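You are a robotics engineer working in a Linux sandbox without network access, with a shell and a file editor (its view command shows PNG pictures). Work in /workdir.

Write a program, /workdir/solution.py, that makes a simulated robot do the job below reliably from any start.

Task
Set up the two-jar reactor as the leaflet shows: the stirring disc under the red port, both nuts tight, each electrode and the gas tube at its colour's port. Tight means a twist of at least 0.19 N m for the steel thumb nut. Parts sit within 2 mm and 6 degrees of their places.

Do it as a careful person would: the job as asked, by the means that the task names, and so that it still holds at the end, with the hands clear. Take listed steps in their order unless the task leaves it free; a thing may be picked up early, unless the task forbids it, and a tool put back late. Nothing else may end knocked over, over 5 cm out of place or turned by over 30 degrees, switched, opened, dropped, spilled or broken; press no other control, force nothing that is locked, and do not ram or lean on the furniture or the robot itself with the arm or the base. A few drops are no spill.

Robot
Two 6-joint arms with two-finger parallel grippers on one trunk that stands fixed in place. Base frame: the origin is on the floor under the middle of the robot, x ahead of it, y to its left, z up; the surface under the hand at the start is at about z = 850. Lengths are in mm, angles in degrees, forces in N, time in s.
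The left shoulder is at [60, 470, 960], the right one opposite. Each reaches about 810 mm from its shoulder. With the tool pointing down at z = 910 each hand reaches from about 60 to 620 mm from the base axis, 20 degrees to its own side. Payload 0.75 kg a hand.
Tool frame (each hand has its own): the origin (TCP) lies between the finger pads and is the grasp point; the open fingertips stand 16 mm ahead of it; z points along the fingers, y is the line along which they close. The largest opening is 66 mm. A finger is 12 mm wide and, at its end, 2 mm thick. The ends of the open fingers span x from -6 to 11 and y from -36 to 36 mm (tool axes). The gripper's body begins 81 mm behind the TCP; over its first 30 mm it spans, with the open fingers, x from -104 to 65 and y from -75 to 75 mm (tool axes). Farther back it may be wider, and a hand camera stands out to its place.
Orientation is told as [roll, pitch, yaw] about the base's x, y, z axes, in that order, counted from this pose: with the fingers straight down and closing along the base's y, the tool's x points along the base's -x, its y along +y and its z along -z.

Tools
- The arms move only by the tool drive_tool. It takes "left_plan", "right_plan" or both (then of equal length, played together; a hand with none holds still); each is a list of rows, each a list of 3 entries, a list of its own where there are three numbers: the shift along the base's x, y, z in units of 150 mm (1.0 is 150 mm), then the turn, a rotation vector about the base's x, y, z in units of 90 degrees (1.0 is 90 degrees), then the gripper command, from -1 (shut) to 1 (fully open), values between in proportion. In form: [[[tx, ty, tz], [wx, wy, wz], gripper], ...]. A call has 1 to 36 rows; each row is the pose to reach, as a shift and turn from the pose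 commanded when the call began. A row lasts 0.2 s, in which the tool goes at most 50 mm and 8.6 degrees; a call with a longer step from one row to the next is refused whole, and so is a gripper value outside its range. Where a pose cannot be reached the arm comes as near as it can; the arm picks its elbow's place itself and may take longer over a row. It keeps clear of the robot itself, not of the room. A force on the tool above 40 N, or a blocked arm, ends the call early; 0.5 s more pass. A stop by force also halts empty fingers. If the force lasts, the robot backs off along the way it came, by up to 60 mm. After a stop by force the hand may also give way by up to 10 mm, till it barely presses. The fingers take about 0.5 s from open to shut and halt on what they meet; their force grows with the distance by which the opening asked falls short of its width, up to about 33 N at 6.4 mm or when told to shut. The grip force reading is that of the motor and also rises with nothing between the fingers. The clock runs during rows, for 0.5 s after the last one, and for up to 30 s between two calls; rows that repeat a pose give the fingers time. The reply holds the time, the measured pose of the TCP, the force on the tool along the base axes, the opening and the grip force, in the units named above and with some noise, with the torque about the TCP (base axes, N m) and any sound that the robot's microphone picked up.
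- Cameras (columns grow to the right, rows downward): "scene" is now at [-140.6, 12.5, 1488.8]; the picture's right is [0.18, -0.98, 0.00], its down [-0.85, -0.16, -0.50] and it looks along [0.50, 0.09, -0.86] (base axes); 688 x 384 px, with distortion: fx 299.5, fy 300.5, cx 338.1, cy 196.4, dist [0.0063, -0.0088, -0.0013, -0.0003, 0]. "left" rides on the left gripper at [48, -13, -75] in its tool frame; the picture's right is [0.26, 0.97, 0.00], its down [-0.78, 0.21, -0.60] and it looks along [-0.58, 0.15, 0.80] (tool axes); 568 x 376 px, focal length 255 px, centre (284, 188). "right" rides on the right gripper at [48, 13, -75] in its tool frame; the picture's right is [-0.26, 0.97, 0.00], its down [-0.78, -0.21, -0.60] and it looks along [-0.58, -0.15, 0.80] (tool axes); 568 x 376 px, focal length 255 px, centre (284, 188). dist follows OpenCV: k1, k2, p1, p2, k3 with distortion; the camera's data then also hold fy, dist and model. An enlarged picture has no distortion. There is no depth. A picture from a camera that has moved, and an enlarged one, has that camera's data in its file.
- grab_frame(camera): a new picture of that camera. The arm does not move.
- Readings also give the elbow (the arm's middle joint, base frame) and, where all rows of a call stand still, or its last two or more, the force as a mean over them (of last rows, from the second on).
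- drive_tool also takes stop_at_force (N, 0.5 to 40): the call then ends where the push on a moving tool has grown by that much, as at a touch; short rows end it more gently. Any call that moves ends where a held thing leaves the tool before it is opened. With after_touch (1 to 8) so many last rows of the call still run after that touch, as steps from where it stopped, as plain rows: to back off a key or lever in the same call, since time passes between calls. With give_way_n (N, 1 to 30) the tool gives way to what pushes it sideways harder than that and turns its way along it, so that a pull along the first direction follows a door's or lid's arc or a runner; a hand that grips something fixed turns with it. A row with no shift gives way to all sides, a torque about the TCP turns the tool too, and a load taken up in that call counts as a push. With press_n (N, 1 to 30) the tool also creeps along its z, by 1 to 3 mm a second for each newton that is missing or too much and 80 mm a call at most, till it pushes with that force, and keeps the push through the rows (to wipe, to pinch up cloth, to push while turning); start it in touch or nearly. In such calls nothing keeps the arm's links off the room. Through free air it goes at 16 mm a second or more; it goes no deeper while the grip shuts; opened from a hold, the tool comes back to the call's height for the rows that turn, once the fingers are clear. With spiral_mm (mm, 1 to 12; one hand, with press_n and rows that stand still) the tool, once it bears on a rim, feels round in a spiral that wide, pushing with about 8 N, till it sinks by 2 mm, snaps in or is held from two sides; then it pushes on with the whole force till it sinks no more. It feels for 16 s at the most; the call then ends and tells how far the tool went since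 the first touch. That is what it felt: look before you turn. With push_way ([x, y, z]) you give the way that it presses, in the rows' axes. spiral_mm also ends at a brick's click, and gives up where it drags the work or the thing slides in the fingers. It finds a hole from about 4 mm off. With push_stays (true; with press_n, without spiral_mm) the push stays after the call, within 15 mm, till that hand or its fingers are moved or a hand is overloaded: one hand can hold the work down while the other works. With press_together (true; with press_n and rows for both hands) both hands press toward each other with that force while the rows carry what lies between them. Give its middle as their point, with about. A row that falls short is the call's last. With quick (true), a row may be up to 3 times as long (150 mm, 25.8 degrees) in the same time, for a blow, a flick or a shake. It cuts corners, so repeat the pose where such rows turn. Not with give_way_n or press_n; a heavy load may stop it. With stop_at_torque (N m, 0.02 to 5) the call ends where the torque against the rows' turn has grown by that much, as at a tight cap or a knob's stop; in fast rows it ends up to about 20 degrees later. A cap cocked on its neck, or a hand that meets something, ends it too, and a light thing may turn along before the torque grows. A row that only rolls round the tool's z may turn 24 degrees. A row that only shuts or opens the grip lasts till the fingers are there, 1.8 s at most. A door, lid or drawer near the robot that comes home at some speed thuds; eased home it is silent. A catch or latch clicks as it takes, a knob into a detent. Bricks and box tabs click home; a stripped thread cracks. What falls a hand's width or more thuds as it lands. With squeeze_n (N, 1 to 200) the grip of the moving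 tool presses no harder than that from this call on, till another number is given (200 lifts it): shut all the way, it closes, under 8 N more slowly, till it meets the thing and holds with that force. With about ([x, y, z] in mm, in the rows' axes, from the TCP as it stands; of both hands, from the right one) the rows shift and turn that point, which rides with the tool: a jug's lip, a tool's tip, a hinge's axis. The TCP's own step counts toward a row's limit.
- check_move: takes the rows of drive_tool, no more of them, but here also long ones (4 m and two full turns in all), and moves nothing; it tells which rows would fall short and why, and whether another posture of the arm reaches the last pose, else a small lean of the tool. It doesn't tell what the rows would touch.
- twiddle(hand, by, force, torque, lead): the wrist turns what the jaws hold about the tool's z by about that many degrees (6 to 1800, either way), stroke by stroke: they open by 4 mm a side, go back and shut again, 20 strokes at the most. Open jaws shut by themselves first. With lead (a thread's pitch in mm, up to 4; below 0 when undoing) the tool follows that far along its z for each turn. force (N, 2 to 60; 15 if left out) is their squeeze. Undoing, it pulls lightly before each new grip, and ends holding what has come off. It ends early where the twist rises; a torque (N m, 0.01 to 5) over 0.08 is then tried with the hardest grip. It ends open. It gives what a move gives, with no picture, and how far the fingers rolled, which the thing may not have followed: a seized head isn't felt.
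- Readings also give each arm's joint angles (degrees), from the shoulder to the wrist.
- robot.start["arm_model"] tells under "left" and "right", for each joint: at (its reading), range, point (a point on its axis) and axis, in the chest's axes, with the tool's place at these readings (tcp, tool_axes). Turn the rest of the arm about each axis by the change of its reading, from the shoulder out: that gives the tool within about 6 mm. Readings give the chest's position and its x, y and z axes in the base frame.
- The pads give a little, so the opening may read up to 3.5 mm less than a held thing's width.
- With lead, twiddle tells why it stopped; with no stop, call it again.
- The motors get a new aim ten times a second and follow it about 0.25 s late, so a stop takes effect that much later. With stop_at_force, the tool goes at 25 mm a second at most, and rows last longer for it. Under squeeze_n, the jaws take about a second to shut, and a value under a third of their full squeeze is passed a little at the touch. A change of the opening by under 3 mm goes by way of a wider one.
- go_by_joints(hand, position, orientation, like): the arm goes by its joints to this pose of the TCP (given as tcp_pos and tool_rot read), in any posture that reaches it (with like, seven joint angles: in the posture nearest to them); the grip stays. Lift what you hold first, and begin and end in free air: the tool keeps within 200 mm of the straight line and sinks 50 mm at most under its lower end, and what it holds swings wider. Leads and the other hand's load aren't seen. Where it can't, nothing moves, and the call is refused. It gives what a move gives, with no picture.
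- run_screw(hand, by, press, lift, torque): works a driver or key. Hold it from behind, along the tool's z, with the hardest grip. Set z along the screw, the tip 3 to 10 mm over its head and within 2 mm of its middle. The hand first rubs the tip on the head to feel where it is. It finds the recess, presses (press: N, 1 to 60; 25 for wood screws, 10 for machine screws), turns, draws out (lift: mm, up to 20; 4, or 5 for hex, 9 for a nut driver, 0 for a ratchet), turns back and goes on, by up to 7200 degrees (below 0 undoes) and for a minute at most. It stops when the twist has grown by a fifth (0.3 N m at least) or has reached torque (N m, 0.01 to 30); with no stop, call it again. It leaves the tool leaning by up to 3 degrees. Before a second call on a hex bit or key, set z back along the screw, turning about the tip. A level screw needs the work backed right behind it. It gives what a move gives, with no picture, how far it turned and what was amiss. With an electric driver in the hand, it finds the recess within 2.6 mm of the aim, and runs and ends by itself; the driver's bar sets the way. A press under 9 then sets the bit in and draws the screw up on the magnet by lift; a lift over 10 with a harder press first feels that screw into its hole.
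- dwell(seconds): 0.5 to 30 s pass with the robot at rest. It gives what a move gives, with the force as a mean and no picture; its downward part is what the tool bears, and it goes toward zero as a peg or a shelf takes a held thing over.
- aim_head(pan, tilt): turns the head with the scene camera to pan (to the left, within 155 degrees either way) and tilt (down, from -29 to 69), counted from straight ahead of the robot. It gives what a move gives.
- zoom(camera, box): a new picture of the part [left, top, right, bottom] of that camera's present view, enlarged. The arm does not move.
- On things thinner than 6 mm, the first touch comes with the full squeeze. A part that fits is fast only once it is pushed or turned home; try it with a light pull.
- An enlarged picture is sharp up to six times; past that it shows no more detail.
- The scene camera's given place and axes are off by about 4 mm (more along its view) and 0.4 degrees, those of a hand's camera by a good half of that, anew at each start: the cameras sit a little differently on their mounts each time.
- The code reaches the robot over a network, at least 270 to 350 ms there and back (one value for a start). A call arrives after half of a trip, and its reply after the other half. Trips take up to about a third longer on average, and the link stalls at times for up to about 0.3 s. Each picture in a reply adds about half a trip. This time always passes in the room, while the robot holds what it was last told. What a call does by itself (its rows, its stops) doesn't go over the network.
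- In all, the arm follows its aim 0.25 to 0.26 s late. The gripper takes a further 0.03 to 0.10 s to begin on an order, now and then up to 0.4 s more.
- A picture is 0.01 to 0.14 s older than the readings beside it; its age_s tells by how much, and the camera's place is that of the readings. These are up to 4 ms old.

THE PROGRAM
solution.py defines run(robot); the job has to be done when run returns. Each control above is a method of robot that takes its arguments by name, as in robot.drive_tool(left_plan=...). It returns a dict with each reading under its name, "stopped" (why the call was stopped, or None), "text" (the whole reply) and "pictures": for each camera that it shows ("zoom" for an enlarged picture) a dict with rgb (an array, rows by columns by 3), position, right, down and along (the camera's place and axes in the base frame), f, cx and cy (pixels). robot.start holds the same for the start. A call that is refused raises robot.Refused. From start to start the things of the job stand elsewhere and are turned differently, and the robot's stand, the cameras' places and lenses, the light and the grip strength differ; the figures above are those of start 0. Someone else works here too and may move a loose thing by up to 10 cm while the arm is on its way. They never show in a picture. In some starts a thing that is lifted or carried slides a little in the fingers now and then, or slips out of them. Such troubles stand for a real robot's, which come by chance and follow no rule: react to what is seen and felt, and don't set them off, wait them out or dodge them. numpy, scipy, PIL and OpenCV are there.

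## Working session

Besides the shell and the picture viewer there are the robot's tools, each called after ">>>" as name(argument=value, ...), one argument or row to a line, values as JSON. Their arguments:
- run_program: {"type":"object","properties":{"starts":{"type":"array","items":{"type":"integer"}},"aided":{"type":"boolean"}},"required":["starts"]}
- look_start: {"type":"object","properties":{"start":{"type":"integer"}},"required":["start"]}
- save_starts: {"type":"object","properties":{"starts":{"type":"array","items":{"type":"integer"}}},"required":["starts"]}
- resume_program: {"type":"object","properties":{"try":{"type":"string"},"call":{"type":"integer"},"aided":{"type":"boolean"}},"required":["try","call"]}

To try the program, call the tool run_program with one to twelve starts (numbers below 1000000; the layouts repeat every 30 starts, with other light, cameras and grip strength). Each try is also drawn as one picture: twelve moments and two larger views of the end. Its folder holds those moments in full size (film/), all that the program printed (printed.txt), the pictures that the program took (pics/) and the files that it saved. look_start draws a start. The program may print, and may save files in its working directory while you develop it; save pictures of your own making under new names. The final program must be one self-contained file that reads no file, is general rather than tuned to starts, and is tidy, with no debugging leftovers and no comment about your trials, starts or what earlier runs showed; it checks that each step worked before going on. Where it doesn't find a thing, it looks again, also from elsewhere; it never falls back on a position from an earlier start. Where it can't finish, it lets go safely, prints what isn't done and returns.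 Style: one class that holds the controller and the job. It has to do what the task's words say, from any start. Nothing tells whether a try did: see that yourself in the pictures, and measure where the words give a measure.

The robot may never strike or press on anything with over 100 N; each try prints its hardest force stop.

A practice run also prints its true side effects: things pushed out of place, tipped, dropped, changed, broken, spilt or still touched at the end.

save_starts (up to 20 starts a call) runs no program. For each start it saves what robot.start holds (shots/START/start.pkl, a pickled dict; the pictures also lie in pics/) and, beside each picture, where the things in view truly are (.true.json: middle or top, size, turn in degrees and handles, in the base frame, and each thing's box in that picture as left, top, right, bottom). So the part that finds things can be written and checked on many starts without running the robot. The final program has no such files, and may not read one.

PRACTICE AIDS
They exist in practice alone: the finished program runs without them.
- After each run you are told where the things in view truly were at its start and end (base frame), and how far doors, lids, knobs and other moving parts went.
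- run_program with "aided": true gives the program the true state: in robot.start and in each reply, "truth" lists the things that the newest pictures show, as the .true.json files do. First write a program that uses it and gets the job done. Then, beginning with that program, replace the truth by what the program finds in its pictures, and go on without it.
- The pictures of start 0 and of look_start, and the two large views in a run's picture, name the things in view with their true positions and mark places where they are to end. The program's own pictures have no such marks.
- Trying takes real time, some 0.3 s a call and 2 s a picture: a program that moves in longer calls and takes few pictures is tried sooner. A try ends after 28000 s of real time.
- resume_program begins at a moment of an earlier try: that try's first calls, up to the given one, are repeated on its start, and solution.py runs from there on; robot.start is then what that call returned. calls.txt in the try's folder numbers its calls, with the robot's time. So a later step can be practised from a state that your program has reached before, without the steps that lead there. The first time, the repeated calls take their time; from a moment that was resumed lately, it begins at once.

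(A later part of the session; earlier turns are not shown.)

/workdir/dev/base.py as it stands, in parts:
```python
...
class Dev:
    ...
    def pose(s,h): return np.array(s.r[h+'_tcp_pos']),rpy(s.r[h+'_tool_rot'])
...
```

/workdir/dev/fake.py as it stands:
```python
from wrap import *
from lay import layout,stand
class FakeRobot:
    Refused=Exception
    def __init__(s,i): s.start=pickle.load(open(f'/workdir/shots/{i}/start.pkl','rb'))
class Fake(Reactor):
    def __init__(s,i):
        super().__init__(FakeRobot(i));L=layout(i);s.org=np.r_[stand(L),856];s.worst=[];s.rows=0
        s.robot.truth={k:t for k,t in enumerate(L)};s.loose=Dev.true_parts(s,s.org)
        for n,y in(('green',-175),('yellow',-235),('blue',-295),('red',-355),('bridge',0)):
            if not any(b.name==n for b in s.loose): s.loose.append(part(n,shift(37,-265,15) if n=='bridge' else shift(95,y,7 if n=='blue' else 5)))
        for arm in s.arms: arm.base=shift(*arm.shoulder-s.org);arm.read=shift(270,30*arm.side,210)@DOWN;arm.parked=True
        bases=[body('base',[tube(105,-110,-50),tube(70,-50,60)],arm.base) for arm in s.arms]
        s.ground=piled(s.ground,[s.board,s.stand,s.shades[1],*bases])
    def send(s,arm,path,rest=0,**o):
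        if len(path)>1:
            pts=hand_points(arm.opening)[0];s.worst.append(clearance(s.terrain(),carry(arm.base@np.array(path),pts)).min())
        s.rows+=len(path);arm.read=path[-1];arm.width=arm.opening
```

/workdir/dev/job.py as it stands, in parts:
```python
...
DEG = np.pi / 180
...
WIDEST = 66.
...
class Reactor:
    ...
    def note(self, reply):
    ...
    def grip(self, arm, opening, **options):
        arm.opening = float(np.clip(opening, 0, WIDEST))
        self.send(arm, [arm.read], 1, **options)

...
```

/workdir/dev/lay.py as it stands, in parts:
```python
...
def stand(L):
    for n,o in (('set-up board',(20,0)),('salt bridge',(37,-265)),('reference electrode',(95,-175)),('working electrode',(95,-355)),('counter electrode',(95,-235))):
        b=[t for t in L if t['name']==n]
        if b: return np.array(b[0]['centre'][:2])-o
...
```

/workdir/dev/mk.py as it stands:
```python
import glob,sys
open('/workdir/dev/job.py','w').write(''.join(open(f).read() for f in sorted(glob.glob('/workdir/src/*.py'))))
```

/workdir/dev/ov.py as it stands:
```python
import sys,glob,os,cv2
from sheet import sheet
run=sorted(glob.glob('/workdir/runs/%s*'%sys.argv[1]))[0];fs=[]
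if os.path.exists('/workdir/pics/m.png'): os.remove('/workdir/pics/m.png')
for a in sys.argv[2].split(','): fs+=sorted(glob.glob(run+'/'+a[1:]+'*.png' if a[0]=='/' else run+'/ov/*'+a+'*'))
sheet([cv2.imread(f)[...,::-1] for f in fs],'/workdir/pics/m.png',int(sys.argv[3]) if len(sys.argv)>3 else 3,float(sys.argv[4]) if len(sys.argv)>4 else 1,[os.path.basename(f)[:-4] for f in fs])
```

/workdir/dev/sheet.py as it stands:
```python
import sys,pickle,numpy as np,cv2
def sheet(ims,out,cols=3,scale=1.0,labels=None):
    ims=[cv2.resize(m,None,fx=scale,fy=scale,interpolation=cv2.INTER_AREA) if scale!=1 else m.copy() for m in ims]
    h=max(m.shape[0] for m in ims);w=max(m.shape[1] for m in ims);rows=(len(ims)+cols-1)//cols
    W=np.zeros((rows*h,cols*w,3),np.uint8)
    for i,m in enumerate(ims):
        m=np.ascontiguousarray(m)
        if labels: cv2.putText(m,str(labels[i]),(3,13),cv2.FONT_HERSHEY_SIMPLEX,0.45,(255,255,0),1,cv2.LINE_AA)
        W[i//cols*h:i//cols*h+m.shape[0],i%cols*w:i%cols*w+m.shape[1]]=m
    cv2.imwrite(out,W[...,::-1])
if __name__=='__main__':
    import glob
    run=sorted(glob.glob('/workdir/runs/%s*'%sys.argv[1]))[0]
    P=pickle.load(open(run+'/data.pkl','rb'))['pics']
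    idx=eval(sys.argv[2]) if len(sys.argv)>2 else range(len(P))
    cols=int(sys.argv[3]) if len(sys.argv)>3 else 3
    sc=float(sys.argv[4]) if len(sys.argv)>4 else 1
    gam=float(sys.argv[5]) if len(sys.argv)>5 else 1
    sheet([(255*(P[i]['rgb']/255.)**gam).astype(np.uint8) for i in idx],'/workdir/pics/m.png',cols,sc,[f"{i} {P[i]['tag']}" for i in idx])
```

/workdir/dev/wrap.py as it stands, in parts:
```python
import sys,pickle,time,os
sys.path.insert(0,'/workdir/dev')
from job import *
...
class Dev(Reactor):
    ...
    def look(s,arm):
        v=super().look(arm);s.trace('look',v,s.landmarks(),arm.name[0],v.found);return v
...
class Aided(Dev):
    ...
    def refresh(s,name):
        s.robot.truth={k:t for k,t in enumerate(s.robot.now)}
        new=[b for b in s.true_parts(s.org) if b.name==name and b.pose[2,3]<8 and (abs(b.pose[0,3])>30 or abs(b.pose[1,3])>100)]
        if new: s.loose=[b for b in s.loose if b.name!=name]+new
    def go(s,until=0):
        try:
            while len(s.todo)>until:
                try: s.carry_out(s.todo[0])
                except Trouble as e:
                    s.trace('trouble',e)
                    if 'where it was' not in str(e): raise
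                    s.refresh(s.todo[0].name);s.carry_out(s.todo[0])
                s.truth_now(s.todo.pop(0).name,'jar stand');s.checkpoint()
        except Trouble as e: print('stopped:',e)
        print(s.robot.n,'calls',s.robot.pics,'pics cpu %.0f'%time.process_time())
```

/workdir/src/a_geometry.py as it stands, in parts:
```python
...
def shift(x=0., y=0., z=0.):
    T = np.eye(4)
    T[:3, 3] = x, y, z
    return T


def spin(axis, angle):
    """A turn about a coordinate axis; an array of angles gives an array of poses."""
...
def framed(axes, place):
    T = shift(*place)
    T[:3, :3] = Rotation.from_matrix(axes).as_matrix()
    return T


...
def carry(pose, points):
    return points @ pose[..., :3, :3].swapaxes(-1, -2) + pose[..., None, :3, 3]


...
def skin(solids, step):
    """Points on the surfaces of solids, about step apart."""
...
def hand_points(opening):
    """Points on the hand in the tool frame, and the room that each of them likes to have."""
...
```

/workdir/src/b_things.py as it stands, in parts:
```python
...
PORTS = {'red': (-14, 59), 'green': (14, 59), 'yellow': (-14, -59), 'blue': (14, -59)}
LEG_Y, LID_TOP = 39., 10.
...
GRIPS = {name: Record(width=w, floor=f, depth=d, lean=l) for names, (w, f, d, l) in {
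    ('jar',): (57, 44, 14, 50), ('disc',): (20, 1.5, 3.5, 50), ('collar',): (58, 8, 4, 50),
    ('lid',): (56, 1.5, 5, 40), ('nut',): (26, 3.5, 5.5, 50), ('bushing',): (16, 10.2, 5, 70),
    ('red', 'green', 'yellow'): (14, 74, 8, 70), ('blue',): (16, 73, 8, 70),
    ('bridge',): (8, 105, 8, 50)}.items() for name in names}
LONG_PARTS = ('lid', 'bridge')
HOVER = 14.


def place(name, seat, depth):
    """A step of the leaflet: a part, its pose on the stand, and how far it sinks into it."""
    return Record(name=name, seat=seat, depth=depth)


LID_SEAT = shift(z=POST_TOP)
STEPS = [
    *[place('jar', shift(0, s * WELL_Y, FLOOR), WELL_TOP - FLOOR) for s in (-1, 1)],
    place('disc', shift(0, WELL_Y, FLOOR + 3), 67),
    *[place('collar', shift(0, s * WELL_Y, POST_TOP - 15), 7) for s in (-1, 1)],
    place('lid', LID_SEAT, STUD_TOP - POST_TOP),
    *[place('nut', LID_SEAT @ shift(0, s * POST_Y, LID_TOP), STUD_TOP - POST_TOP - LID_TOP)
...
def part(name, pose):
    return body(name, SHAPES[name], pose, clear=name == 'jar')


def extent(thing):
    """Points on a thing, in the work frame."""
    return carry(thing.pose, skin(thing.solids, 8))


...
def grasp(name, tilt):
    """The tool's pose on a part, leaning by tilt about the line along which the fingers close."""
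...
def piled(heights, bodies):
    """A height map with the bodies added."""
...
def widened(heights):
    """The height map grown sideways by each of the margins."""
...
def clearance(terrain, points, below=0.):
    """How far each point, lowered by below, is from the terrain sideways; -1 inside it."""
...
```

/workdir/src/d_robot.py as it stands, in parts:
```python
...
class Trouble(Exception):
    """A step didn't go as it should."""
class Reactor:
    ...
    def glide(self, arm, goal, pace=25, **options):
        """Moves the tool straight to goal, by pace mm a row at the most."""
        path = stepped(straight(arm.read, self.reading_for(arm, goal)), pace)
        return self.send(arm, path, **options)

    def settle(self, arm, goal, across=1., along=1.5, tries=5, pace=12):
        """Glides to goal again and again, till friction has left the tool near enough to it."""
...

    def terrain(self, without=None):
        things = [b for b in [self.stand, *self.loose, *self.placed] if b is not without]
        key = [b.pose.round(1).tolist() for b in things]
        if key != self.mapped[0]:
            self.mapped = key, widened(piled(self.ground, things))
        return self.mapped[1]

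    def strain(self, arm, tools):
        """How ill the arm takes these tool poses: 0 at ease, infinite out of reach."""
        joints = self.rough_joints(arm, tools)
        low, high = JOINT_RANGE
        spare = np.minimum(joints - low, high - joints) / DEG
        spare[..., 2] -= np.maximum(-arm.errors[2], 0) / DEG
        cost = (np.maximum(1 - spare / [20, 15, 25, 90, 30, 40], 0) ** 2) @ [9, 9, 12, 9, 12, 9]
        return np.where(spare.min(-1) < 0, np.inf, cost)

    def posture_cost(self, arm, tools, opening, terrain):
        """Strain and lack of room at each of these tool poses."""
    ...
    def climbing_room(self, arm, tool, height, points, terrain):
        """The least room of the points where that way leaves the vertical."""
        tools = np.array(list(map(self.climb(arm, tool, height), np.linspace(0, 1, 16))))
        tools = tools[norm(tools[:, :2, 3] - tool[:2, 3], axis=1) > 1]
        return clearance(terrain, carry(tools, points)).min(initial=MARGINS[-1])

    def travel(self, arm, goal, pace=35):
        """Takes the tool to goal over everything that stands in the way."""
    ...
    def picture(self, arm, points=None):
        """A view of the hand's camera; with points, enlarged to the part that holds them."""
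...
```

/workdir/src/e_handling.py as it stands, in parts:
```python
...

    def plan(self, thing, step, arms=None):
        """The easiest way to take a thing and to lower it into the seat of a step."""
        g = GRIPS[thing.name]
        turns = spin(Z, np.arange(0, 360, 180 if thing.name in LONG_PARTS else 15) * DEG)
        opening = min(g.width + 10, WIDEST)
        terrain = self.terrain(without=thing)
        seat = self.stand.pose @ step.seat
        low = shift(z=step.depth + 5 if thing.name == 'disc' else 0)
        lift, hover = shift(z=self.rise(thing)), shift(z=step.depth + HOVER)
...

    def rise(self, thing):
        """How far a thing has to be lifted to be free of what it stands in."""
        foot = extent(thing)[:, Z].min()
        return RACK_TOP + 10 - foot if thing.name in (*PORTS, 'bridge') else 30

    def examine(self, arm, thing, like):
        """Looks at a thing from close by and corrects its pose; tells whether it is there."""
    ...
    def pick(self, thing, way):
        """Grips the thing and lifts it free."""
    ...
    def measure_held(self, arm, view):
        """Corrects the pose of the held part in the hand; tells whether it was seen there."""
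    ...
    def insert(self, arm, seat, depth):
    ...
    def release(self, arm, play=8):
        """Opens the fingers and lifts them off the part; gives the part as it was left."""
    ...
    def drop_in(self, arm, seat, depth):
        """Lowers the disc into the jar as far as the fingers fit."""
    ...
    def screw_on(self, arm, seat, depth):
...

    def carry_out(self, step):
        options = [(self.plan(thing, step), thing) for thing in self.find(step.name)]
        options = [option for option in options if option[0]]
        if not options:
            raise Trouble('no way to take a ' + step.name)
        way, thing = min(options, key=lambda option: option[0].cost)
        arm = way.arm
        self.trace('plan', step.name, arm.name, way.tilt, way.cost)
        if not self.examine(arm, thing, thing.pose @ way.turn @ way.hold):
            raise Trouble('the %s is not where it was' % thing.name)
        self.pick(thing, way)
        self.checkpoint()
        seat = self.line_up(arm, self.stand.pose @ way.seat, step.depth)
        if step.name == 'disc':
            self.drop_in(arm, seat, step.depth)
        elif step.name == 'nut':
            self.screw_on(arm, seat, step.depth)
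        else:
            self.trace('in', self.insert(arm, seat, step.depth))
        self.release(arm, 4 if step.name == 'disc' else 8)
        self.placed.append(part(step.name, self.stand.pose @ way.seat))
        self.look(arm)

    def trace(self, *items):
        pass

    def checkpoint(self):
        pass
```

```bash
cd /workdir && python3 - <<'E'
p='src/d_robot.py';s=open(p).read()
a=s.index("    def terrain(self");b=s.index("    def strain(self")
s=s[:a]+'''    def terrain(self, without=None, things=None):
        """The height map of the things as they stand, or of those given."""
        things = [b for b in things or [self.stand, *self.loose, *self.placed] if b is not without]
        key = [b.pose.round(1).tolist() for b in things]
        if key != self.mapped[0]:
            self.mapped = key, widened(piled(self.ground, things))
        return self.mapped[1]

'''+s[b:]
open(p,'w').write(s)
p='src/e_handling.py';s=open(p).read()
a=s.index("    def plan(self");b=s.index("    def rise(self")
s=s[:a]+'''    def plan(self, thing, step, terrain=None):
        """The easiest way to take a thing and to lower it into the seat of a step."""
        g = GRIPS[thing.name]
        turns = spin(Z, np.arange(0, 360, 180 if thing.name in LONG_PARTS else 15) * DEG)
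        opening = min(g.width + 10, WIDEST)
        terrain = terrain or self.terrain(without=thing)
        seat = self.stand.pose @ step.seat
        low = shift(z=step.depth + 5 if thing.name == 'disc' else 0)
        lift, hover = shift(z=self.rise(thing)), shift(z=step.depth + HOVER)
        best = Record(cost=np.inf)
        for tilt in sorted(np.arange(-g.lean, g.lean + 1, 5), key=abs):
            hold = grasp(thing.name, tilt * DEG)
            picks, places = thing.pose @ turns @ hold, seat @ turns @ hold
            points = np.r_[hand_points(opening)[0], carry(inv(hold), skin(thing.solids, 8))]
            for arm in self.arms:
                if (tilt / 15) ** 2 > best.cost:
                    return best
                taking = (self.posture_cost(arm, picks, opening, terrain)
                          + self.strain(arm, lift @ picks) / 2)
                if taking.min() > best.cost - 1e-6:
                    continue
                giving = (self.posture_cost(arm, low @ places, opening - 4, terrain)
                          + self.strain(arm, hover @ places))
                costs = taking[:, None] + giving + (tilt / 15) ** 2
                if thing.name == 'lid':
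                    costs[0, 1] = costs[1, 0] = np.inf
                i, j = np.unravel_index(costs.argmin(), costs.shape)
                if costs[i, j] < best.cost:
                    room = min(self.climbing_room(arm, tool, 330, points, terrain)
                               for tool in (lift @ picks[i], hover @ places[j]))
                    cost = costs[i, j] + (np.interp(room, [0, 9], [40, 0]) if room > 0 else np.inf)
                    if cost < best.cost:
                        best = Record(arm=arm, thing=thing, cost=cost, hold=hold, turn=turns[i],
                                      tilt=tilt, seat=step.seat @ turns[j], depth=step.depth,
                                      opening=opening)
        return best

    def scene_at(self, step):
        """The things as they will stand when a step comes."""
        before = self.todo[:[s is step for s in self.todo].index(True)]
        gone = {s.name for s in before} - {step.name}
        return ([self.stand, *self.placed] + [b for b in self.loose if b.name not in gone]
                + [part(s.name, self.stand.pose @ s.seat) for s in before])

    def detour(self, thing, step):
        """The easiest way to a place from which the thing is easily taken for its step."""
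        now, later = self.terrain(thing), self.terrain(thing, self.scene_at(step))
        if thing.name in PORTS:
            spots = [place(thing.name, LID_SEAT @ shift(*PORTS['blue'], LID_TOP - 72), 72)]
        else:
            poses = [shift(*spot) for spot in SPARE_SPOTS]
            spots = [place(thing.name, inv(self.stand.pose) @ pose, 0) for pose in poses
                     if clearance(now, carry(shift(z=1) @ pose, skin(thing.solids, 8))).min() > 8]
        best = Record(cost=np.inf)
        for spot in spots:
            onward = self.plan(part(thing.name, self.stand.pose @ spot.seat), step, later)
            if onward.cost < min(best.cost, AWKWARD):
                way = self.plan(thing, spot, now)
                way.cost += onward.cost
                best = way if way.cost < best.cost else best
        return best

'''+s[b:]
a=s.index("    def carry_out(");b=s.index("    def trace(self")
s=s[:a]+'''    def take(self, way):
        arm, thing = way.arm, way.thing
        self.trace('plan', thing.name, arm.name, way.tilt, way.cost, way.seat)
        if not self.examine(arm, thing, thing.pose @ way.turn @ way.hold):
            raise Trouble('the %s is not where it was' % thing.name)
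        self.pick(thing, way)
        self.checkpoint()

    def set_aside(self, way):
        """Takes a thing and puts it down on a spare spot."""
        self.take(way)
        arm, seat = way.arm, self.stand.pose @ way.seat
        self.travel(arm, shift(z=HOVER) @ seat @ inv(arm.held.pose), 30)
        self.measure_held(arm, self.picture(arm, carry(self.tool(arm), extent(arm.held))))
        self.glide(arm, shift(z=3) @ seat @ inv(arm.held.pose), 5)
        self.settle(arm, shift(z=-.8) @ seat @ inv(arm.held.pose), 2, 1.2, 3)
        thing = self.release(arm)
        self.loose.append(part(thing.name, shift(*thing.pose[:2, 3]) @ framed(seat[:3, :3], (0, 0, 0))))

    def make_room(self):
        """Moves the small parts that the growing reactor would shut in."""
        for thing in [b for b in self.loose if b.name in ('nut', 'bushing')]:
            steps = [s for s in self.todo if s.name == thing.name]
            later = self.terrain(thing, self.scene_at(steps[-1]))
            cost = min(self.plan(thing, step, self.terrain(thing, self.scene_at(step))).cost
                       for step in steps)
            if cost > AWKWARD:
                way = self.detour(thing, steps[-1])
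                if way.cost < cost:
                    self.set_aside(way)

    def carry_out(self, step):
        things = self.find(step.name)
        way = min((self.plan(thing, step) for thing in things), key=lambda way: way.cost)
        if way.cost > AWKWARD:
            other = min((self.detour(thing, step) for thing in things), key=lambda way: way.cost)
            if other.cost + 15 < way.cost:
                self.set_aside(other)
                way = self.plan(self.loose[-1], step)
        if way.cost == np.inf:
            raise Trouble('no way to take a ' + step.name)
        arm = way.arm
        self.take(way)
        seat = self.line_up(arm, self.stand.pose @ way.seat, step.depth)
        if step.name == 'disc':
            self.drop_in(arm, seat, step.depth)
        elif step.name == 'nut':
            self.screw_on(arm, seat, step.depth)
        else:
            self.trace('in', self.insert(arm, seat, step.depth))
        self.release(arm, 4 if step.name == 'disc' else 8)
        self.placed.append(part(step.name, self.stand.pose @ way.seat))
        self.look(arm)

'''+s[b:]
s=s.replace("            later = self.terrain(thing, self.scene_at(steps[-1]))\n","")
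open(p,'w').write(s)
p='src/b_things.py';s=open(p).read()
s=s.replace("HOVER = 14.\n","HOVER = 14.\nAWKWARD = 25.\nSPARE_SPOTS = [(-66, y) for y in range(-120, 121, 40)] + [\n    (x, y) for x in (-60, 0, 60) for y in (180, 250, 320)] + [(-60, -200), (-60, -270)]\n")
open(p,'w').write(s)
p='dev/wrap.py';s=open(p).read()
s=s.replace("        try:\n            while len(s.todo)>until:","        try:\n            if len(s.todo)==len(STEPS): s.make_room()\n            while len(s.todo)>until:")
open(p,'w').write(s)
E
python3 dev/mk.py; cat > dev/t_plan.py <<'E'
from fake import *
import sys
class P(Fake):
    def find(s,n): return [b for b in s.loose if b.name==n]
    def take(s,w): s.out.append('%s:%s%d/%.0f'%(w.thing.name[:3],w.arm.name[0],w.tilt,w.cost));s.loose=[b for b in s.loose if b is not w.thing]
    def set_aside(s,w): s.take(w);s.out[-1]='*'+s.out[-1]+'(%d,%d>%d,%d)'%(*w.thing.pose[:2,3],*w.seat[:2,3]);s.loose.append(part(w.thing.name,w.seat))
    line_up=drop_in=screw_on=insert=release=look=lambda *a:None
for i in map(int,sys.argv[1:]):
    s=P(i);s.out=[];t=time.process_time()
    for b in s.loose:
        if b.name=='lid': b.pose=shift(-62,b.pose[1,3])
    s.make_room()
    while s.todo:
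        st=s.todo[0]
        try:
            if s.find(st.name): s.carry_out(st)
            else: s.out.append(st.name[:3]+'?');s.placed.append(part(st.name,st.seat))
        except Trouble:
            b=s.find(st.name)[0];s.out.append(st.name[:3]+':NONE(%d,%d)'%tuple(b.pose[:2,3]));s.loose=[x for x in s.loose if x is not b];s.placed.append(part(st.name,st.seat))
        s.todo.pop(0)
    print(i,' '.join(o for o in s.out if not(o[:3] in('jar','col','dis') and 'NONE' not in o)),'%.0fs'%(time.process_time()-t))
E
cd dev; (python3 t_plan.py $(seq 0 9) > /tmp/a.txt &  python3 t_plan.py $(seq 10 19) > /tmp/b.txt; wait); cat /tmp/a.txt /tmp/b.txt
```

```text
0 *nut:r20/13(102,-127>-66,-40) lid:r10/0 nut:l10/0 nut:l25/4 bus:l0/0 bus:l10/0 bus? gre:r30/4 red:r30/4 yel:r5/0 blu:r-10/1 bri:r20/2 10s
1 lid:r-40/32 nut:l-10/1 nut:NONE(90,-115) bus:l10/0 bus:l10/0 bus? gre:r55/25 red:r-60/18 yel:r30/5 blu:r40/22 bri:r-50/16 25s
2 *bus:r20/2(69,-29>-66,-40) lid:r25/3 nut:l-5/0 nut? bus:l10/0 bus:l10/1 bus? gre:r40/8 red:r40/7 yel:r15/1 blu:r25/3 bri:r35/6 8s
3 *nut:r10/2(95,-105>-66,-40) lid:r10/1 nut:l25/3 nut:l45/19 bus:l15/1 bus:l10/1 bus? gre:r30/5 red:r30/4 yel:r10/0 blu:r-10/1 bri:r25/4 10s
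4 *bus:r-25/37(11,-161>-66,-40) *nut:l45/22(95,-105>-66,-80) lid:r25/3 nut:l-5/0 nut:r15/1 bus:l5/0 bus:l10/1 bus? gre:r40/8 red:r40/7 yel:r15/1 blu:r25/3 bri:r35/6 21s
5 *bus:l20/2(62,-6>-66,-40) lid:r25/3 nut:l-5/0 nut? bus:l10/1 bus:r35/9 bus:r20/25 gre:r40/8 red:r40/7 yel:r15/1 blu:r25/3 bri:r35/6 28s
6 *nut:r-10/1(95,-105>-66,-40) lid:r10/0 nut:l-5/0 nut:r10/0 bus:l5/0 bus:r20/2 bus? gre:r30/4 red:r30/4 yel:r5/0 blu:r-10/1 bri:r20/2 7s
7 lid:l25/5 nut:l-5/0 nut:l25/23 bus:l0/0 bus:l5/0 bus:l5/0 gre:l30/5 red:r-55/15 yel:r25/3 blu:r40/19 bri:r45/9 6s
8 lid:r20/3 nut:l-5/0 nut:l15/2 bus:l10/1 bus:r30/4 bus? gre:r40/8 red:r40/9 yel:r15/1 blu:r25/4 bri:r35/5 5s
9 *nut:l-25/6(95,-105>-66,-40) lid:r25/4 nut:l10/0 nut:l20/2 bus:l0/0 bus:l15/1 bus:l5/10 gre:r45/11 red:r45/10 yel:r20/2 blu:r-30/8 bri:r40/7 11s
10 *nut:l45/23(95,-105>-66,-120) lid:r-40/32 nut:l-10/1 nut:r20/2 bus:l5/0 bus? bus? gre:r55/25 red:r-60/18 yel:r30/5 blu:r40/22 bri:r-50/16 13s
11 *nut:r-10/1(95,-105>-66,0) lid:r10/0 nut:l10/0 nut:r10/0 bus:l0/0 bus:l0/0 bus:r-30/4 gre:r30/4 red:r30/4 yel:r5/0 blu:r-10/1 bri:r20/2 8s
12 *nut:l15/2(101,-88>-66,40) lid:l25/16 nut:l-5/0 nut:l10/0 bus:l-5/0 bus:l10/0 bus:r30/27 gre:l35/8 red:r-55/18 yel:r30/4 blu:r45/36 bri:r50/12 24s
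13 *nut:l30/12(72,7>-66,0) lid:r25/11 nut:l10/0 nut? bus:l15/1 bus:l10/0 bus:r15/1 gre:r45/13 red:r45/10 yel:r25/3 blu:r-30/8 bri:r-45/10 12s
14 *nut:r-10/1(95,-105>-66,40) lid:r10/0 nut:l10/0 nut:l20/7 bus:l5/0 bus:l10/0 bus:r10/0 gre:r30/4 red:r30/4 yel:r5/0 blu:r-10/1 bri:r20/2 7s
15 lid:r-20/2 nut:l-25/4 nut? bus:l25/3 bus:r30/32 bus? gre:r40/7 red:r35/6 yel:r15/1 blu:r-20/2 bri:r-35/6 26s
16 *nut:l30/6(66,-109>-66,-120) lid:r-40/13 nut:l-5/0 nut:l15/1 bus:l0/0 bus:l5/0 bus? gre:l50/13 red:r-60/23 yel:r35/6 blu:NONE(95,-295) bri:r-50/19 10s
17 *bus:l-45/17(8,-153>0,250) lid:l15/1 nut:l5/8 nut:l15/21 bus:l0/0 bus:l10/0 bus:l10/0 gre:l20/3 *red:r35/8(95,-355>14,-59) red:l0/0 yel:r35/6 blu:l50/17 bri:l40/8 14s
18 lid:r25/4 nut:l10/8 nut? bus:l10/0 bus:l10/1 bus? gre:r45/11 red:r45/10 yel:r20/2 blu:r-30/8 bri:r40/7 5s
19 lid:r20/3 nut:l0/0 nut:r30/4 bus:l0/0 bus:l0/0 bus:l5/0 gre:r40/8 red:r40/9 yel:r15/1 blu:r25/4 bri:r35/5 5s
```

>>> run_program(
  starts=[0,8],
  aided=true,
)

```text
start 0: the program ran to its end; ended at 328 s after 181 calls; force stops 0; side effects: none; picture: runs/013_start0/film.png
truly, at the start (base frame, mm): cell jar middle [257.0, 287.0, 891.0], turned -3.0 degrees; sealing collar middle [342.0, 473.0, 857.0], turned 102.0 degrees; cell jar middle [341.0, 171.0, 891.0], turned 94.0 degrees; sealing collar middle [386.0, 379.0, 863.0], turned -17.0 degrees; stirring disc middle [323.0, 330.0, 861.0], turned 68.0 degrees; cell lid middle [243.0, -255.0, 861.0], turned -90.0 degrees; bushing middle [329.0, 226.0, 865.0], turned 105.0 degrees; bushing middle [214.0, 59.0, 865.0], turned 155.0 degrees; working electrode middle [380.0, -345.0, 912.0], turned -90.0 degrees; reference electrode middle [380.0, -165.0, 912.0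], turned -90.0 degrees; counter electrode middle [380.0, -225.0, 912.0], turned -90.0 degrees; gas tube middle [380.0, -285.0, 915.0], turned -90.0 degrees; salt bridge middle [322.0, -255.0, 930.0], turned -90.0 degrees; steel thumb nut middle [368.0, 107.0, 862.0], turned 74.0 degrees; steel thumb nut middle [387.0, -117.0, 862.0], turned -25.0 degrees; set-up board middle [305.0, 10.0, 891.0], turned -90.0 degrees
truly, at the end (base frame, mm): cell jar middle [286.0, -42.0, 905.0], turned -66.0 degrees; sealing collar middle [286.0, -41.0, 940.0], turned -48.0 degrees; cell jar middle [285.0, 62.0, 905.0], turned 156.0 degrees; sealing collar middle [285.0, 62.0, 940.0], turned 28.0 degrees; stirring disc middle [293.0, 73.0, 879.0], turned 70.0 degrees; cell lid middle [243.0, -255.0, 861.0], turned -90.0 degrees; bushing middle [329.0, 226.0, 865.0], turned 105.0 degrees; bushing middle [214.0, 59.0, 865.0], turned 155.0 degrees; bushing middle [435.0, -191.0, 859.0], turned 172.0 degrees; working electrode middle [380.0, -345.0, 912.0], turned -90.0 degrees; reference electrode middle [380.0, -165.0, 912.0], turned -90.0 degrees; counter electrode middle [380.0, -225.0, 912.0], turned -90.0 degrees; gas tube middle [380.0, -285.0, 915.0], turned -90.0 degrees; salt bridge middle [322.0, -255.0, 930.0], turned -90.0 degrees; steel thumb nut middle [368.0, 107.0, 862.0], turned 74.0 degrees; steel thumb nut middle [218.0, -31.0, 862.0], turned 65.0 degrees
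truly, parts that move: heat knob turns from 0 (shut) to 280 (open) degrees: 0 at the start, 0 to 0 on the way, 0 at the end
stopped: no way to take a lid
181 calls 45 pics cpu 44

start 8: the program ran to its end; ended at 184 s after 100 calls; force stops 0; side effects: none; picture: runs/013_start8/film.png
truly, at the start (base frame, mm): cell jar middle [257.0, 240.0, 891.0], turned -90.0 degrees; sealing collar middle [266.0, 507.0, 857.0], turned -48.0 degrees; cell jar middle [355.0, 240.0, 891.0], turned -90.0 degrees; sealing collar middle [417.0, 419.0, 863.0], turned -98.0 degrees; stirring disc middle [323.0, 420.0, 861.0], turned -173.0 degrees; cell lid middle [243.0, -205.0, 861.0], turned -90.0 degrees; bushing middle [346.0, 107.0, 865.0], turned 179.0 degrees; bushing middle [450.0, -174.0, 859.0], turned 11.0 degrees; working electrode middle [380.0, -295.0, 912.0], turned -90.0 degrees; reference electrode middle [380.0, -115.0, 912.0], turned -90.0 degrees; counter electrode middle [380.0, -175.0, 912.0], turned -90.0 degrees; gas tube middle [380.0, -235.0, 915.0], turned -90.0 degrees; salt bridge middle [322.0, -205.0, 930.0], turned -90.0 degrees; steel thumb nut middle [380.0, 165.0, 862.0], turned -90.0 degrees; steel thumb nut middle [359.0, 50.0, 862.0], turned -168.0 degrees; set-up board middle [305.0, 60.0, 891.0], turned -90.0 degrees
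truly, at the end (base frame, mm): cell jar middle [286.0, 8.0, 905.0], turned -45.0 degrees; sealing collar middle [266.0, 507.0, 857.0], turned -48.0 degrees; cell jar middle [285.0, 111.0, 905.0], turned -30.0 degrees; sealing collar middle [417.0, 419.0, 863.0], turned -98.0 degrees; stirring disc middle [325.0, 418.0, 861.0], turned -169.0 degrees; cell lid middle [243.0, -205.0, 861.0], turned -90.0 degrees; bushing middle [346.0, 107.0, 865.0], turned 179.0 degrees; bushing middle [450.0, -174.0, 859.0], turned 11.0 degrees; working electrode middle [380.0, -295.0, 912.0], turned -90.0 degrees; reference electrode middle [380.0, -115.0, 912.0], turned -90.0 degrees; counter electrode middle [380.0, -175.0, 912.0], turned -90.0 degrees; gas tube middle [380.0, -235.0, 915.0], turned -90.0 degrees; salt bridge middle [322.0, -205.0, 930.0], turned -90.0 degrees; steel thumb nut middle [380.0, 165.0, 862.0], turned -90.0 degrees; steel thumb nut middle [359.0, 49.0, 862.0], turned -168.0 degrees; two-jar reactor leaflet middle [517.0, 140.0, 983.0], turned -90.0 degrees
truly, parts that move: heat knob turns from 0 (shut) to 280 (open) degrees: 0 at the start, 0 to 0 on the way, 0 at the end
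stopped: the left arm was stopped on its way
100 calls 29 pics cpu 26
```

```bash
cd /workdir; for k in 0 8; do grep -v "look\|checkpoint\|fingers" runs/013_start$k/log.txt | cut -c1-190; done
```

```text
38 79s plan nut right 20 12.97 [-66.0 -40.0 0.0 0.0 0.0 0.0]
42 96s examine sc 0.74 n 93 [0.6 -0.3 0.1 -0.0 -0.0 0.0]
47 104s grip [0.2 -0.2 -0.2 0.0 -0.2 0.2] 24.60
50 113s held sc 0.65 n 76 [0.1 0.0 0.6 -0.1 0.7 -0.0]
54 120s plan jar left 10 0.66 [0.0 -52.0 14.0 0.0 0.0 -60.0]
58 131s examine sc 0.43 n 274 [1.3 0.5 -0.3 0.0 -0.1 -0.0]
63 140s grip [0.7 -0.1 -1.1 0.1 -0.1 -0.2] 56.00
67 148s held sc 0.43 n 274 [0.1 0.5 -0.4 -0.1 -0.0 -0.0]
67 148s host sc 0.68 n 362 [0.1 0.0 0.2 -0.0 0.0 -0.0]
75 159s over [-0.9 0.1 11.9 0.0 0.3 -0.0] [1.4 -1.5 -1.2]
76 160s enter [-0.5 -0.8 7.2 -0.2 -0.2 -0.0] [2.7 -5.9 0.4]
77 162s down [1.1 -3.4 5.9 -0.9 -0.5 0.0] [1.5 -4.8 10.6] None
78 163s down [1.2 -3.7 5.6 -1.0 -0.4 -0.1] [1.8 -4.5 9.4] None
79 165s down [1.2 -3.7 5.6 -1.0 -0.4 -0.2] [4.5 -9.2 15.7] None
80 166s down [1.2 -3.7 5.6 -1.0 -0.4 -0.2] [3.3 -10.1 19.7] None
80 166s in False
83 171s truth [('jar', '[0.0 -52.0 49.0]', 0), ('jar', '[56.0 161.0 35.0]', 0)]
83 171s plan jar left 0 0.00 [0.0 52.0 14.0 0.0 0.0 60.0]
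86 176s examine sc 0.30 n 274 [-0.0 0.9 -0.1 -0.1 -0.1 -0.0]
91 184s grip [0.3 0.6 -0.5 0.1 -0.0 0.2] 55.90
95 192s held sc 0.49 n 274 [-0.0 0.7 -1.1 0.0 -0.2 -0.0]
95 192s host sc 0.73 n 360 [-0.0 0.2 0.2 0.0 0.0 0.0]
103 203s over [-1.2 -0.3 14.2 -0.0 0.2 0.1] [-3.0 2.9 -1.5]
104 205s enter [0.2 -1.2 10.7 -0.5 -0.1 0.2] [0.3 -0.9 0.7]
105 206s enter [-0.2 2.0 6.6 0.7 -0.1 -0.1] [0.1 1.9 1.0]
106 207s down [-0.0 0.6 -1.1 0.3 0.4 -0.1] [-0.6 1.2 9.0] None
106 207s in True
109 211s truth [('jar', '[0.0 -52.0 49.0]', 0), ('jar', '[0.0 52.0 49.0]', 0)]
109 211s plan disc left 0 0.00 [0.0 52.0 17.0 0.0 0.0 0.0]
112 217s examine sc 0.92 n 59 [0.3 0.4 -0.3 -0.0 0.1 -0.0]
117 224s grip [0.0 0.4 -1.3 -0.1 0.2 0.0] 18.40
121 232s held sc 0.46 n 42 [-0.4 0.1 0.0 -0.0 0.5 0.0]
121 232s host sc 0.58 n 193 [0.2 0.2 0.1 0.0 -0.1 0.0]
126 239s over [0.1 -0.1 50.3 0.0 0.1 0.2] [0.0 -1.2 0.2] 16.28
129 242s truth [('disc', '[9.0 63.0 23.0]', 0)]
129 242s plan collar left 15 1.00 [0.0 -52.0 77.0 0.0 0.0 -90.0]
132 250s examine sc 0.81 n 177 [0.2 1.0 0.1 -0.2 0.1 -0.0]
137 258s grip [-0.7 0.8 -1.0 0.3 0.5 -0.2] 56.90
142 270s held sc 0.65 n 169 [0.2 -0.1 0.3 -0.4 0.1 -0.0]
142 270s host sc 0.56 n 72 [0.2 0.1 0.0 0.0 -0.0 -0.0]
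150 281s over [-1.1 -0.5 10.7 0.0 0.0 -0.2] [-2.4 3.3 -0.8]
151 283s enter [0.2 -1.0 4.2 -0.4 0.1 -0.3] [-0.1 -1.0 1.1]
152 284s enter [-1.1 1.3 0.8 0.3 0.6 0.2] [-0.6 2.0 -0.5]
153 285s down [-0.4 -0.9 -0.0 -0.1 -0.1 0.1] [0.5 -0.7 10.4] None
153 285s in True
156 288s truth [('collar', '[1.0 -51.0 84.0]', 0), ('collar', '[101.0 369.0 7.0]', 0)]
156 288s plan collar left 0 0.00 [0.0 52.0 77.0 0.0 0.0 45.0]
159 294s examine sc 0.83 n 176 [0.5 0.8 0.1 -0.0 0.1 0.0]
166 305s grip [-0.4 -0.2 0.2 0.1 -0.1 -0.5] 56.50
170 313s held sc 0.73 n 167 [-0.2 0.0 0.7 0.4 0.0 0.0]
170 313s host sc 0.67 n 112 [-0.1 0.2 0.1 0.0 0.0 0.0]
176 321s over [-0.3 0.5 9.3 0.1 0.0 -0.3] [-2.0 3.6 -0.3]
177 323s enter [0.1 -0.1 4.6 0.2 0.2 0.0] [-0.5 -0.4 1.2]
178 324s enter [-0.5 0.2 0.1 0.0 0.2 0.0] [3.1 -4.6 1.5]
178 324s in True
181 327s truth [('collar', '[1.0 -51.0 84.0]', 0), ('collar', '[0.0 52.0 84.0]', 0)]
181 327s trouble no way to take a lid
38 77s plan jar left 0 0.00 [0.0 -52.0 14.0 0.0 0.0 45.0]
42 89s examine sc 0.34 n 274 [-0.1 0.9 -0.0 0.0 -0.3 0.0]
47 97s grip [-0.8 0.1 -0.5 -0.2 -0.1 0.5] 56.60
51 105s held sc 0.43 n 268 [0.3 0.5 -0.5 0.3 -0.2 0.0]
51 105s host sc 0.62 n 371 [-0.3 0.2 0.1 0.0 -0.0 -0.0]
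56 112s over [0.0 -0.6 15.2 -0.2 -0.1 0.1] [-0.2 0.3 -0.5]
57 114s enter [-0.9 0.8 9.4 0.1 -0.0 0.1] [-0.3 -0.6 1.0]
58 115s enter [-0.6 0.4 7.4 0.1 0.1 0.1] [-1.1 2.4 -1.7]
59 117s down [1.1 -0.2 6.6 -0.4 -0.2 0.1] [-1.2 2.9 14.9] None
60 118s down [1.4 -0.1 6.3 -0.6 -0.2 0.1] [-4.2 9.6 21.7] None
61 120s down [2.5 2.2 2.7 -0.1 -0.5 0.1] [-6.0 15.5 21.6] None
62 121s down [2.6 2.0 0.6 0.4 -0.3 0.2] [-8.4 20.5 22.4] None
62 121s in True
65 126s truth [('jar', '[1.0 -52.0 49.0]', 0), ('jar', '[70.0 180.0 35.0]', 0)]
65 126s plan jar left 0 0.00 [0.0 52.0 14.0 0.0 0.0 60.0]
68 130s examine sc 0.36 n 274 [-0.1 1.0 -0.1 -0.1 -0.2 -0.0]
75 142s grip [-0.2 -0.7 0.3 0.1 0.0 0.3] 56.10
79 150s held sc 0.45 n 274 [0.0 0.3 -0.5 0.4 -0.2 -0.0]
79 150s host sc 0.69 n 370 [-0.1 0.1 0.1 0.0 0.0 0.0]
83 156s over [0.2 0.5 13.5 0.1 -0.1 -0.2] [-0.8 -0.4 0.8]
84 158s enter [-0.1 1.0 8.0 0.0 -0.0 0.2] [0.9 0.0 1.2]
85 160s down [0.8 0.6 6.4 -0.3 -0.2 0.3] [0.0 0.2 0.1] stopped in row 4 (left hand): the force on the tool changed by as much as was asked; the commanded pose now lies on the row's line, as 
86 161s down [0.8 1.8 2.0 0.5 -0.0 0.1] [1.2 -0.2 -0.7] None
87 162s down [0.6 0.3 -1.2 0.2 -0.1 -0.1] [-0.3 -1.1 8.8] None
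87 162s in True
90 167s truth [('jar', '[1.0 -52.0 49.0]', 0), ('jar', '[0.0 51.0 49.0]', 0), ('jar stand', '[0.0 0.0 57.0]', 0)]
90 167s plan disc left 0 0.00 [0.0 52.0 17.0 0.0 0.0 0.0]
93 173s examine sc 0.88 n 62 [0.5 0.3 -0.3 -0.0 0.1 0.0]
98 181s grip [-0.3 -0.7 -0.4 0.3 0.2 -0.1] 18.50
100 184s trouble the left arm was stopped on its way
```

```bash
cd /workdir && sed -n '98,101p' runs/013_start8/calls.log | cut -c1-400; sed -n '85p' runs/013_start8/calls.log | cut -c1-500; cd dev; python3 ov.py 013_start0 112_ex,121_held,121_host,129_look,050_held,181_look 3 1
```

```text
98 180.9 drive_tool {'left_plan': 2} None | left joints allow a turn about the tool's z of: [180.0, -160.0]
99 182.8 drive_tool {'left_plan': 5} None | left joints allow a turn about the tool's z of: [180.0, -160.0]
100 184.3 drive_tool {'left_plan': 22} stopped in row 1 (left hand): the held thing left the tool; the commanded pose is now the measured one | left joints allow a turn about the tool's z of: [180.0, -160.0] / stopped in row 1 (left hand): the held thing left the tool; the commanded pose is now the measured one
85 159.8 drive_tool {'left_plan': 4, 'stop_at_force': 18} stopped in row 4 (left hand): the force on the tool changed by as much as was asked; the commanded pose now lies on the row's line, as far along as the tool got | left joints allow a turn about the tool's z of: [290.0, -50.0] / stopped in row 4 (left hand): the force on the tool changed by as much as was asked; the commanded pose now lies on the row's line, as far along as the tool got
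```

View /workdir/pics/m.png

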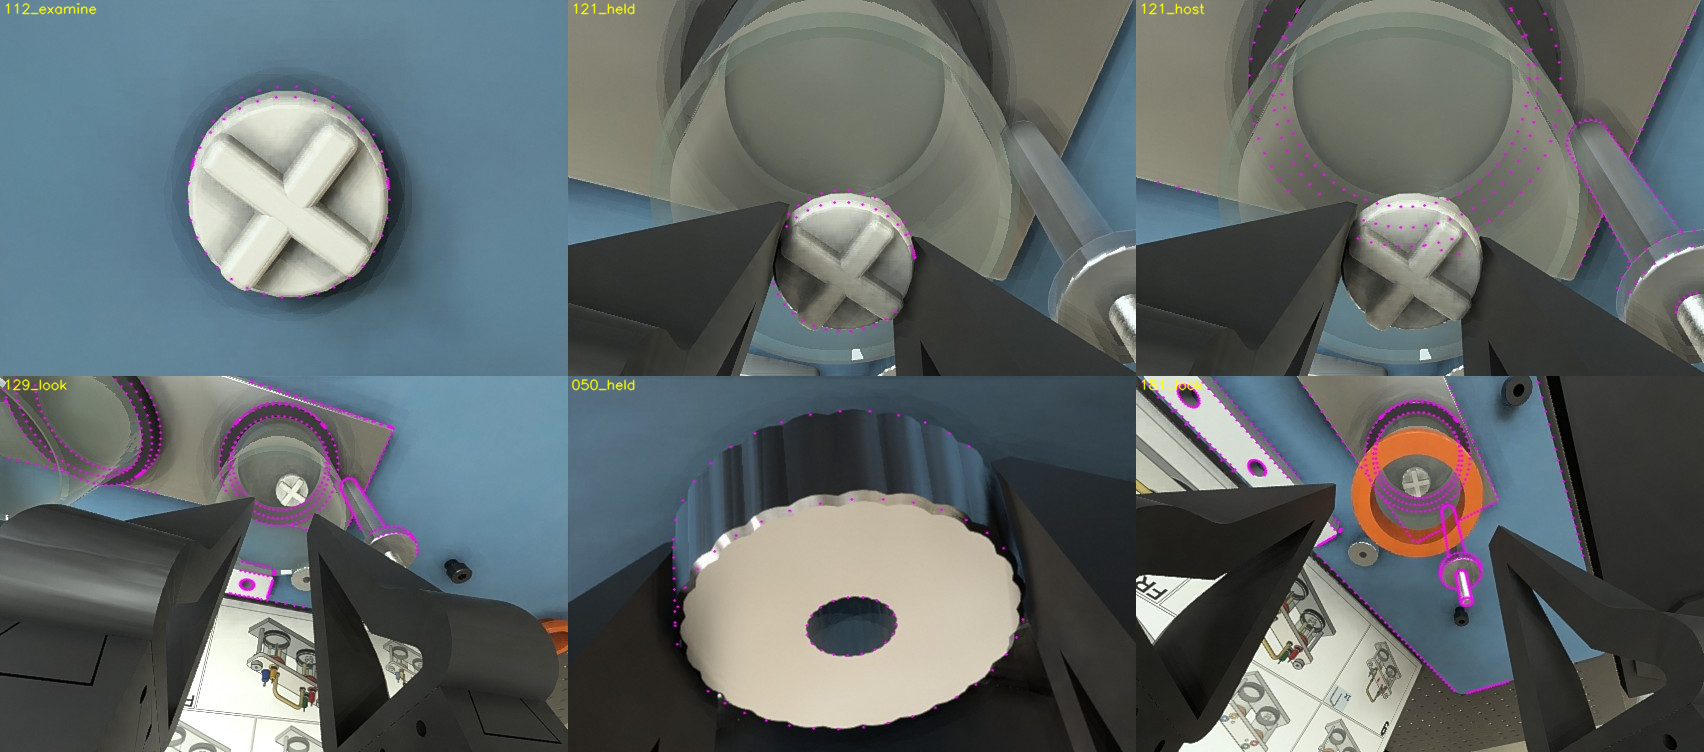

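```bash
cd /workdir && ls runs/002_start0/pics runs/003_start0/pics | grep png | tr '\n' ' '; ls pics; cd dev; python3 ov.py 002_start0 /pics/0 4 .5
```

```text
000_left.png 000_right.png 000_scene.png 002_scene.png 003_zoom.png 004_zoom.png 005_zoom.png 006_zoom.png 007_zoom.png 008_zoom.png 009_zoom.png 010_zoom.png 000_left.png 000_right.png 000_scene.png 006_right.png 007_left.png 010_right.png 012_right.png 013_left.png 016_right.png 017_left.png 021_right.png m.png
m2.png
```

View /workdir/pics/m.png

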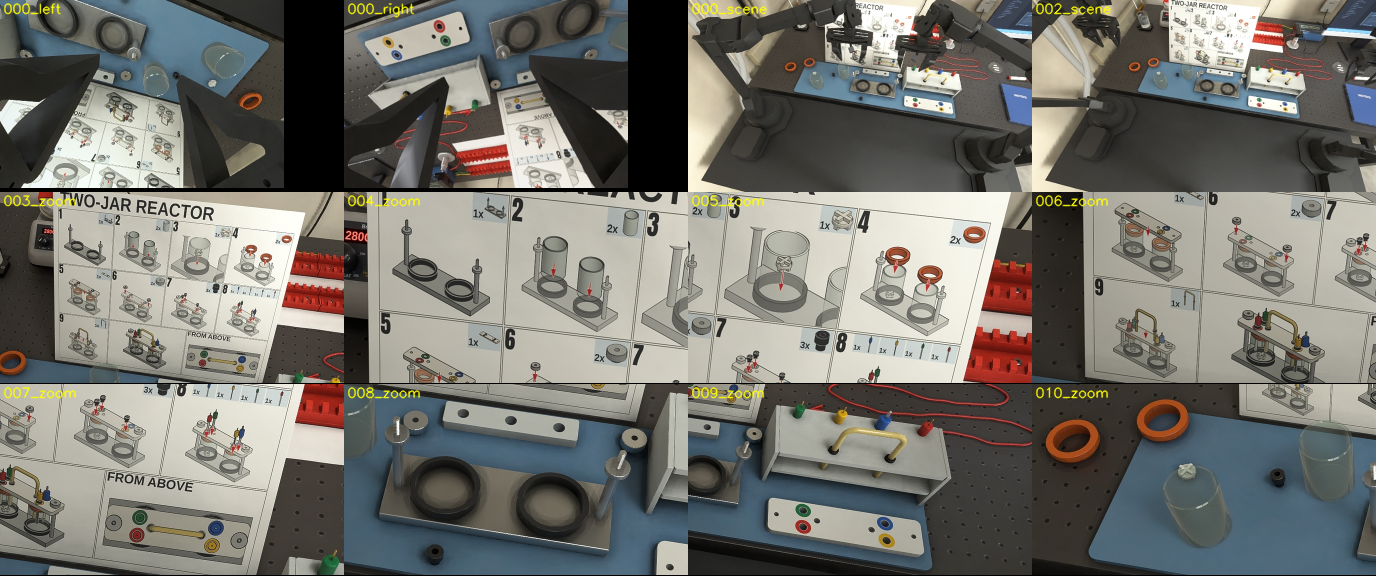

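```bash
cd /workdir && ls runs/013_start0/ck*; cat > solution.py <<'E'
import sys
sys.path.insert(0,'/workdir/dev')
from wrap import *
def run(robot):
    s=Aided(robot,'/workdir/runs/013_start0/ck109.pkl');arm=s.arms[0]
    for floor,mode in[(1.5,'open4'),(4.5,'open4'),(6.5,'open4'),(1.5,'wide'),(4.5,'wide'),(1.5,'soft'),(4.5,'soft'),(6.5,'soft'),(3,'slow'),(5,'slow')]:
        GRIPS['disc'].floor=floor
        th=s.find('disc')[0];way=s.plan(th,s.todo[0])
        try:
            s.take(way)
        except Trouble as e: s.trace('trouble',e);s.refresh('disc');continue
        seat=shift(10,200,0)@framed(way.seat[:3,:3],(0,0,0))
        s.travel(arm,shift(z=45)@seat@inv(arm.held.pose))
        s.measure_held(arm,s.picture(arm,carry(s.tool(arm),extent(arm.held))))
        s.settle(arm,shift(z=45)@seat@inv(arm.held.pose),1,2,3)
        at=s.tool(arm)@arm.held.pose
        if mode=='soft': s.grip(arm,0,squeeze_n=2);s.grip(arm,0,squeeze_n=2);s.trace('soft',arm.width,s.reply['left_gripper_force'],s.reply['stopped']);s.measure_held(arm,s.picture(arm,carry(s.tool(arm),extent(arm.held))))
        if mode=='slow':
            s.note(s.robot.drive_tool(left_plan=[[[0,0,0],[0,0,0],2*w/66-1] for w in np.linspace(12,23,12)]))
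        s.grip(arm,40 if mode=='wide' else 24,squeeze_n=200);arm.held=None
        s.glide(arm,shift(z=10)@s.tool(arm));s.look(arm)
        t=[t for t in s.robot.now if 'disc' in t['name']]
        if t: s.trace('RESULT',floor,mode,at[:3,:3].T@(np.array(t[0]['centre'])-s.org-at[:3,3]*[1,1,0]),t[0]['tilt'])
        s.refresh('disc')
E
```

```text
runs/013_start0/ck109.pkl
runs/013_start0/ck118.pkl
runs/013_start0/ck129.pkl
runs/013_start0/ck138.pkl
runs/013_start0/ck156.pkl
runs/013_start0/ck167.pkl
runs/013_start0/ck181.pkl
runs/013_start0/ck38.pkl
runs/013_start0/ck48.pkl
runs/013_start0/ck64.pkl
runs/013_start0/ck83.pkl
runs/013_start0/ck92.pkl
```

>>> resume_program(
  try="013_start0",
  call=109,
  aided=true,
)

```text
start 0: the program ran to its end; ended at 420 s after 168 calls; force stops 0; side effects: none; picture: runs/014_start0/film.png
truly, at the start (base frame, mm): cell jar middle [257.0, 287.0, 891.0], turned -3.0 degrees; sealing collar middle [342.0, 473.0, 857.0], turned 102.0 degrees; cell jar middle [341.0, 171.0, 891.0], turned 94.0 degrees; sealing collar middle [386.0, 379.0, 863.0], turned -17.0 degrees; stirring disc middle [323.0, 330.0, 861.0], turned 68.0 degrees; cell lid middle [243.0, -255.0, 861.0], turned -90.0 degrees; bushing middle [329.0, 226.0, 865.0], turned 105.0 degrees; bushing middle [214.0, 59.0, 865.0], turned 155.0 degrees; working electrode middle [380.0, -345.0, 912.0], turned -90.0 degrees; reference electrode middle [380.0, -165.0, 912.0], turned -90.0 degrees; counter electrode middle [380.0, -225.0, 912.0], turned -90.0 degrees; gas tube middle [380.0, -285.0, 915.0], turned -90.0 degrees; salt bridge middle [322.0, -255.0, 930.0], turned -90.0 degrees; steel thumb nut middle [368.0, 107.0, 862.0],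 turned 74.0 degrees; steel thumb nut middle [387.0, -117.0, 862.0], turned -25.0 degrees; set-up board middle [305.0, 10.0, 891.0], turned -90.0 degrees
truly, at the end (base frame, mm): cell jar middle [285.0, -42.0, 905.0], turned -68.0 degrees; sealing collar middle [342.0, 473.0, 857.0], turned 102.0 degrees; cell jar middle [285.0, 63.0, 905.0], turned 155.0 degrees; sealing collar middle [386.0, 379.0, 863.0], turned -17.0 degrees; stirring disc middle [295.0, 211.0, 861.0], turned 75.0 degrees; cell lid middle [243.0, -255.0, 861.0], turned -90.0 degrees; bushing middle [329.0, 226.0, 865.0], turned 105.0 degrees; bushing middle [214.0, 59.0, 865.0], turned 155.0 degrees; bushing middle [435.0, -191.0, 859.0], turned 172.0 degrees; working electrode middle [380.0, -345.0, 912.0], turned -90.0 degrees; reference electrode middle [380.0, -165.0, 912.0], turned -90.0 degrees; counter electrode middle [380.0, -225.0, 912.0], turned -90.0 degrees; gas tube middle [380.0, -285.0, 915.0], turned -90.0 degrees; salt bridge middle [322.0, -255.0, 930.0], turned -90.0 degrees; steel thumb nut middle [368.0, 107.0, 862.0], turned 74.0 degrees; steel thumb nut middle [218.0, -31.0, 862.0], turned 65.0 degrees
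```

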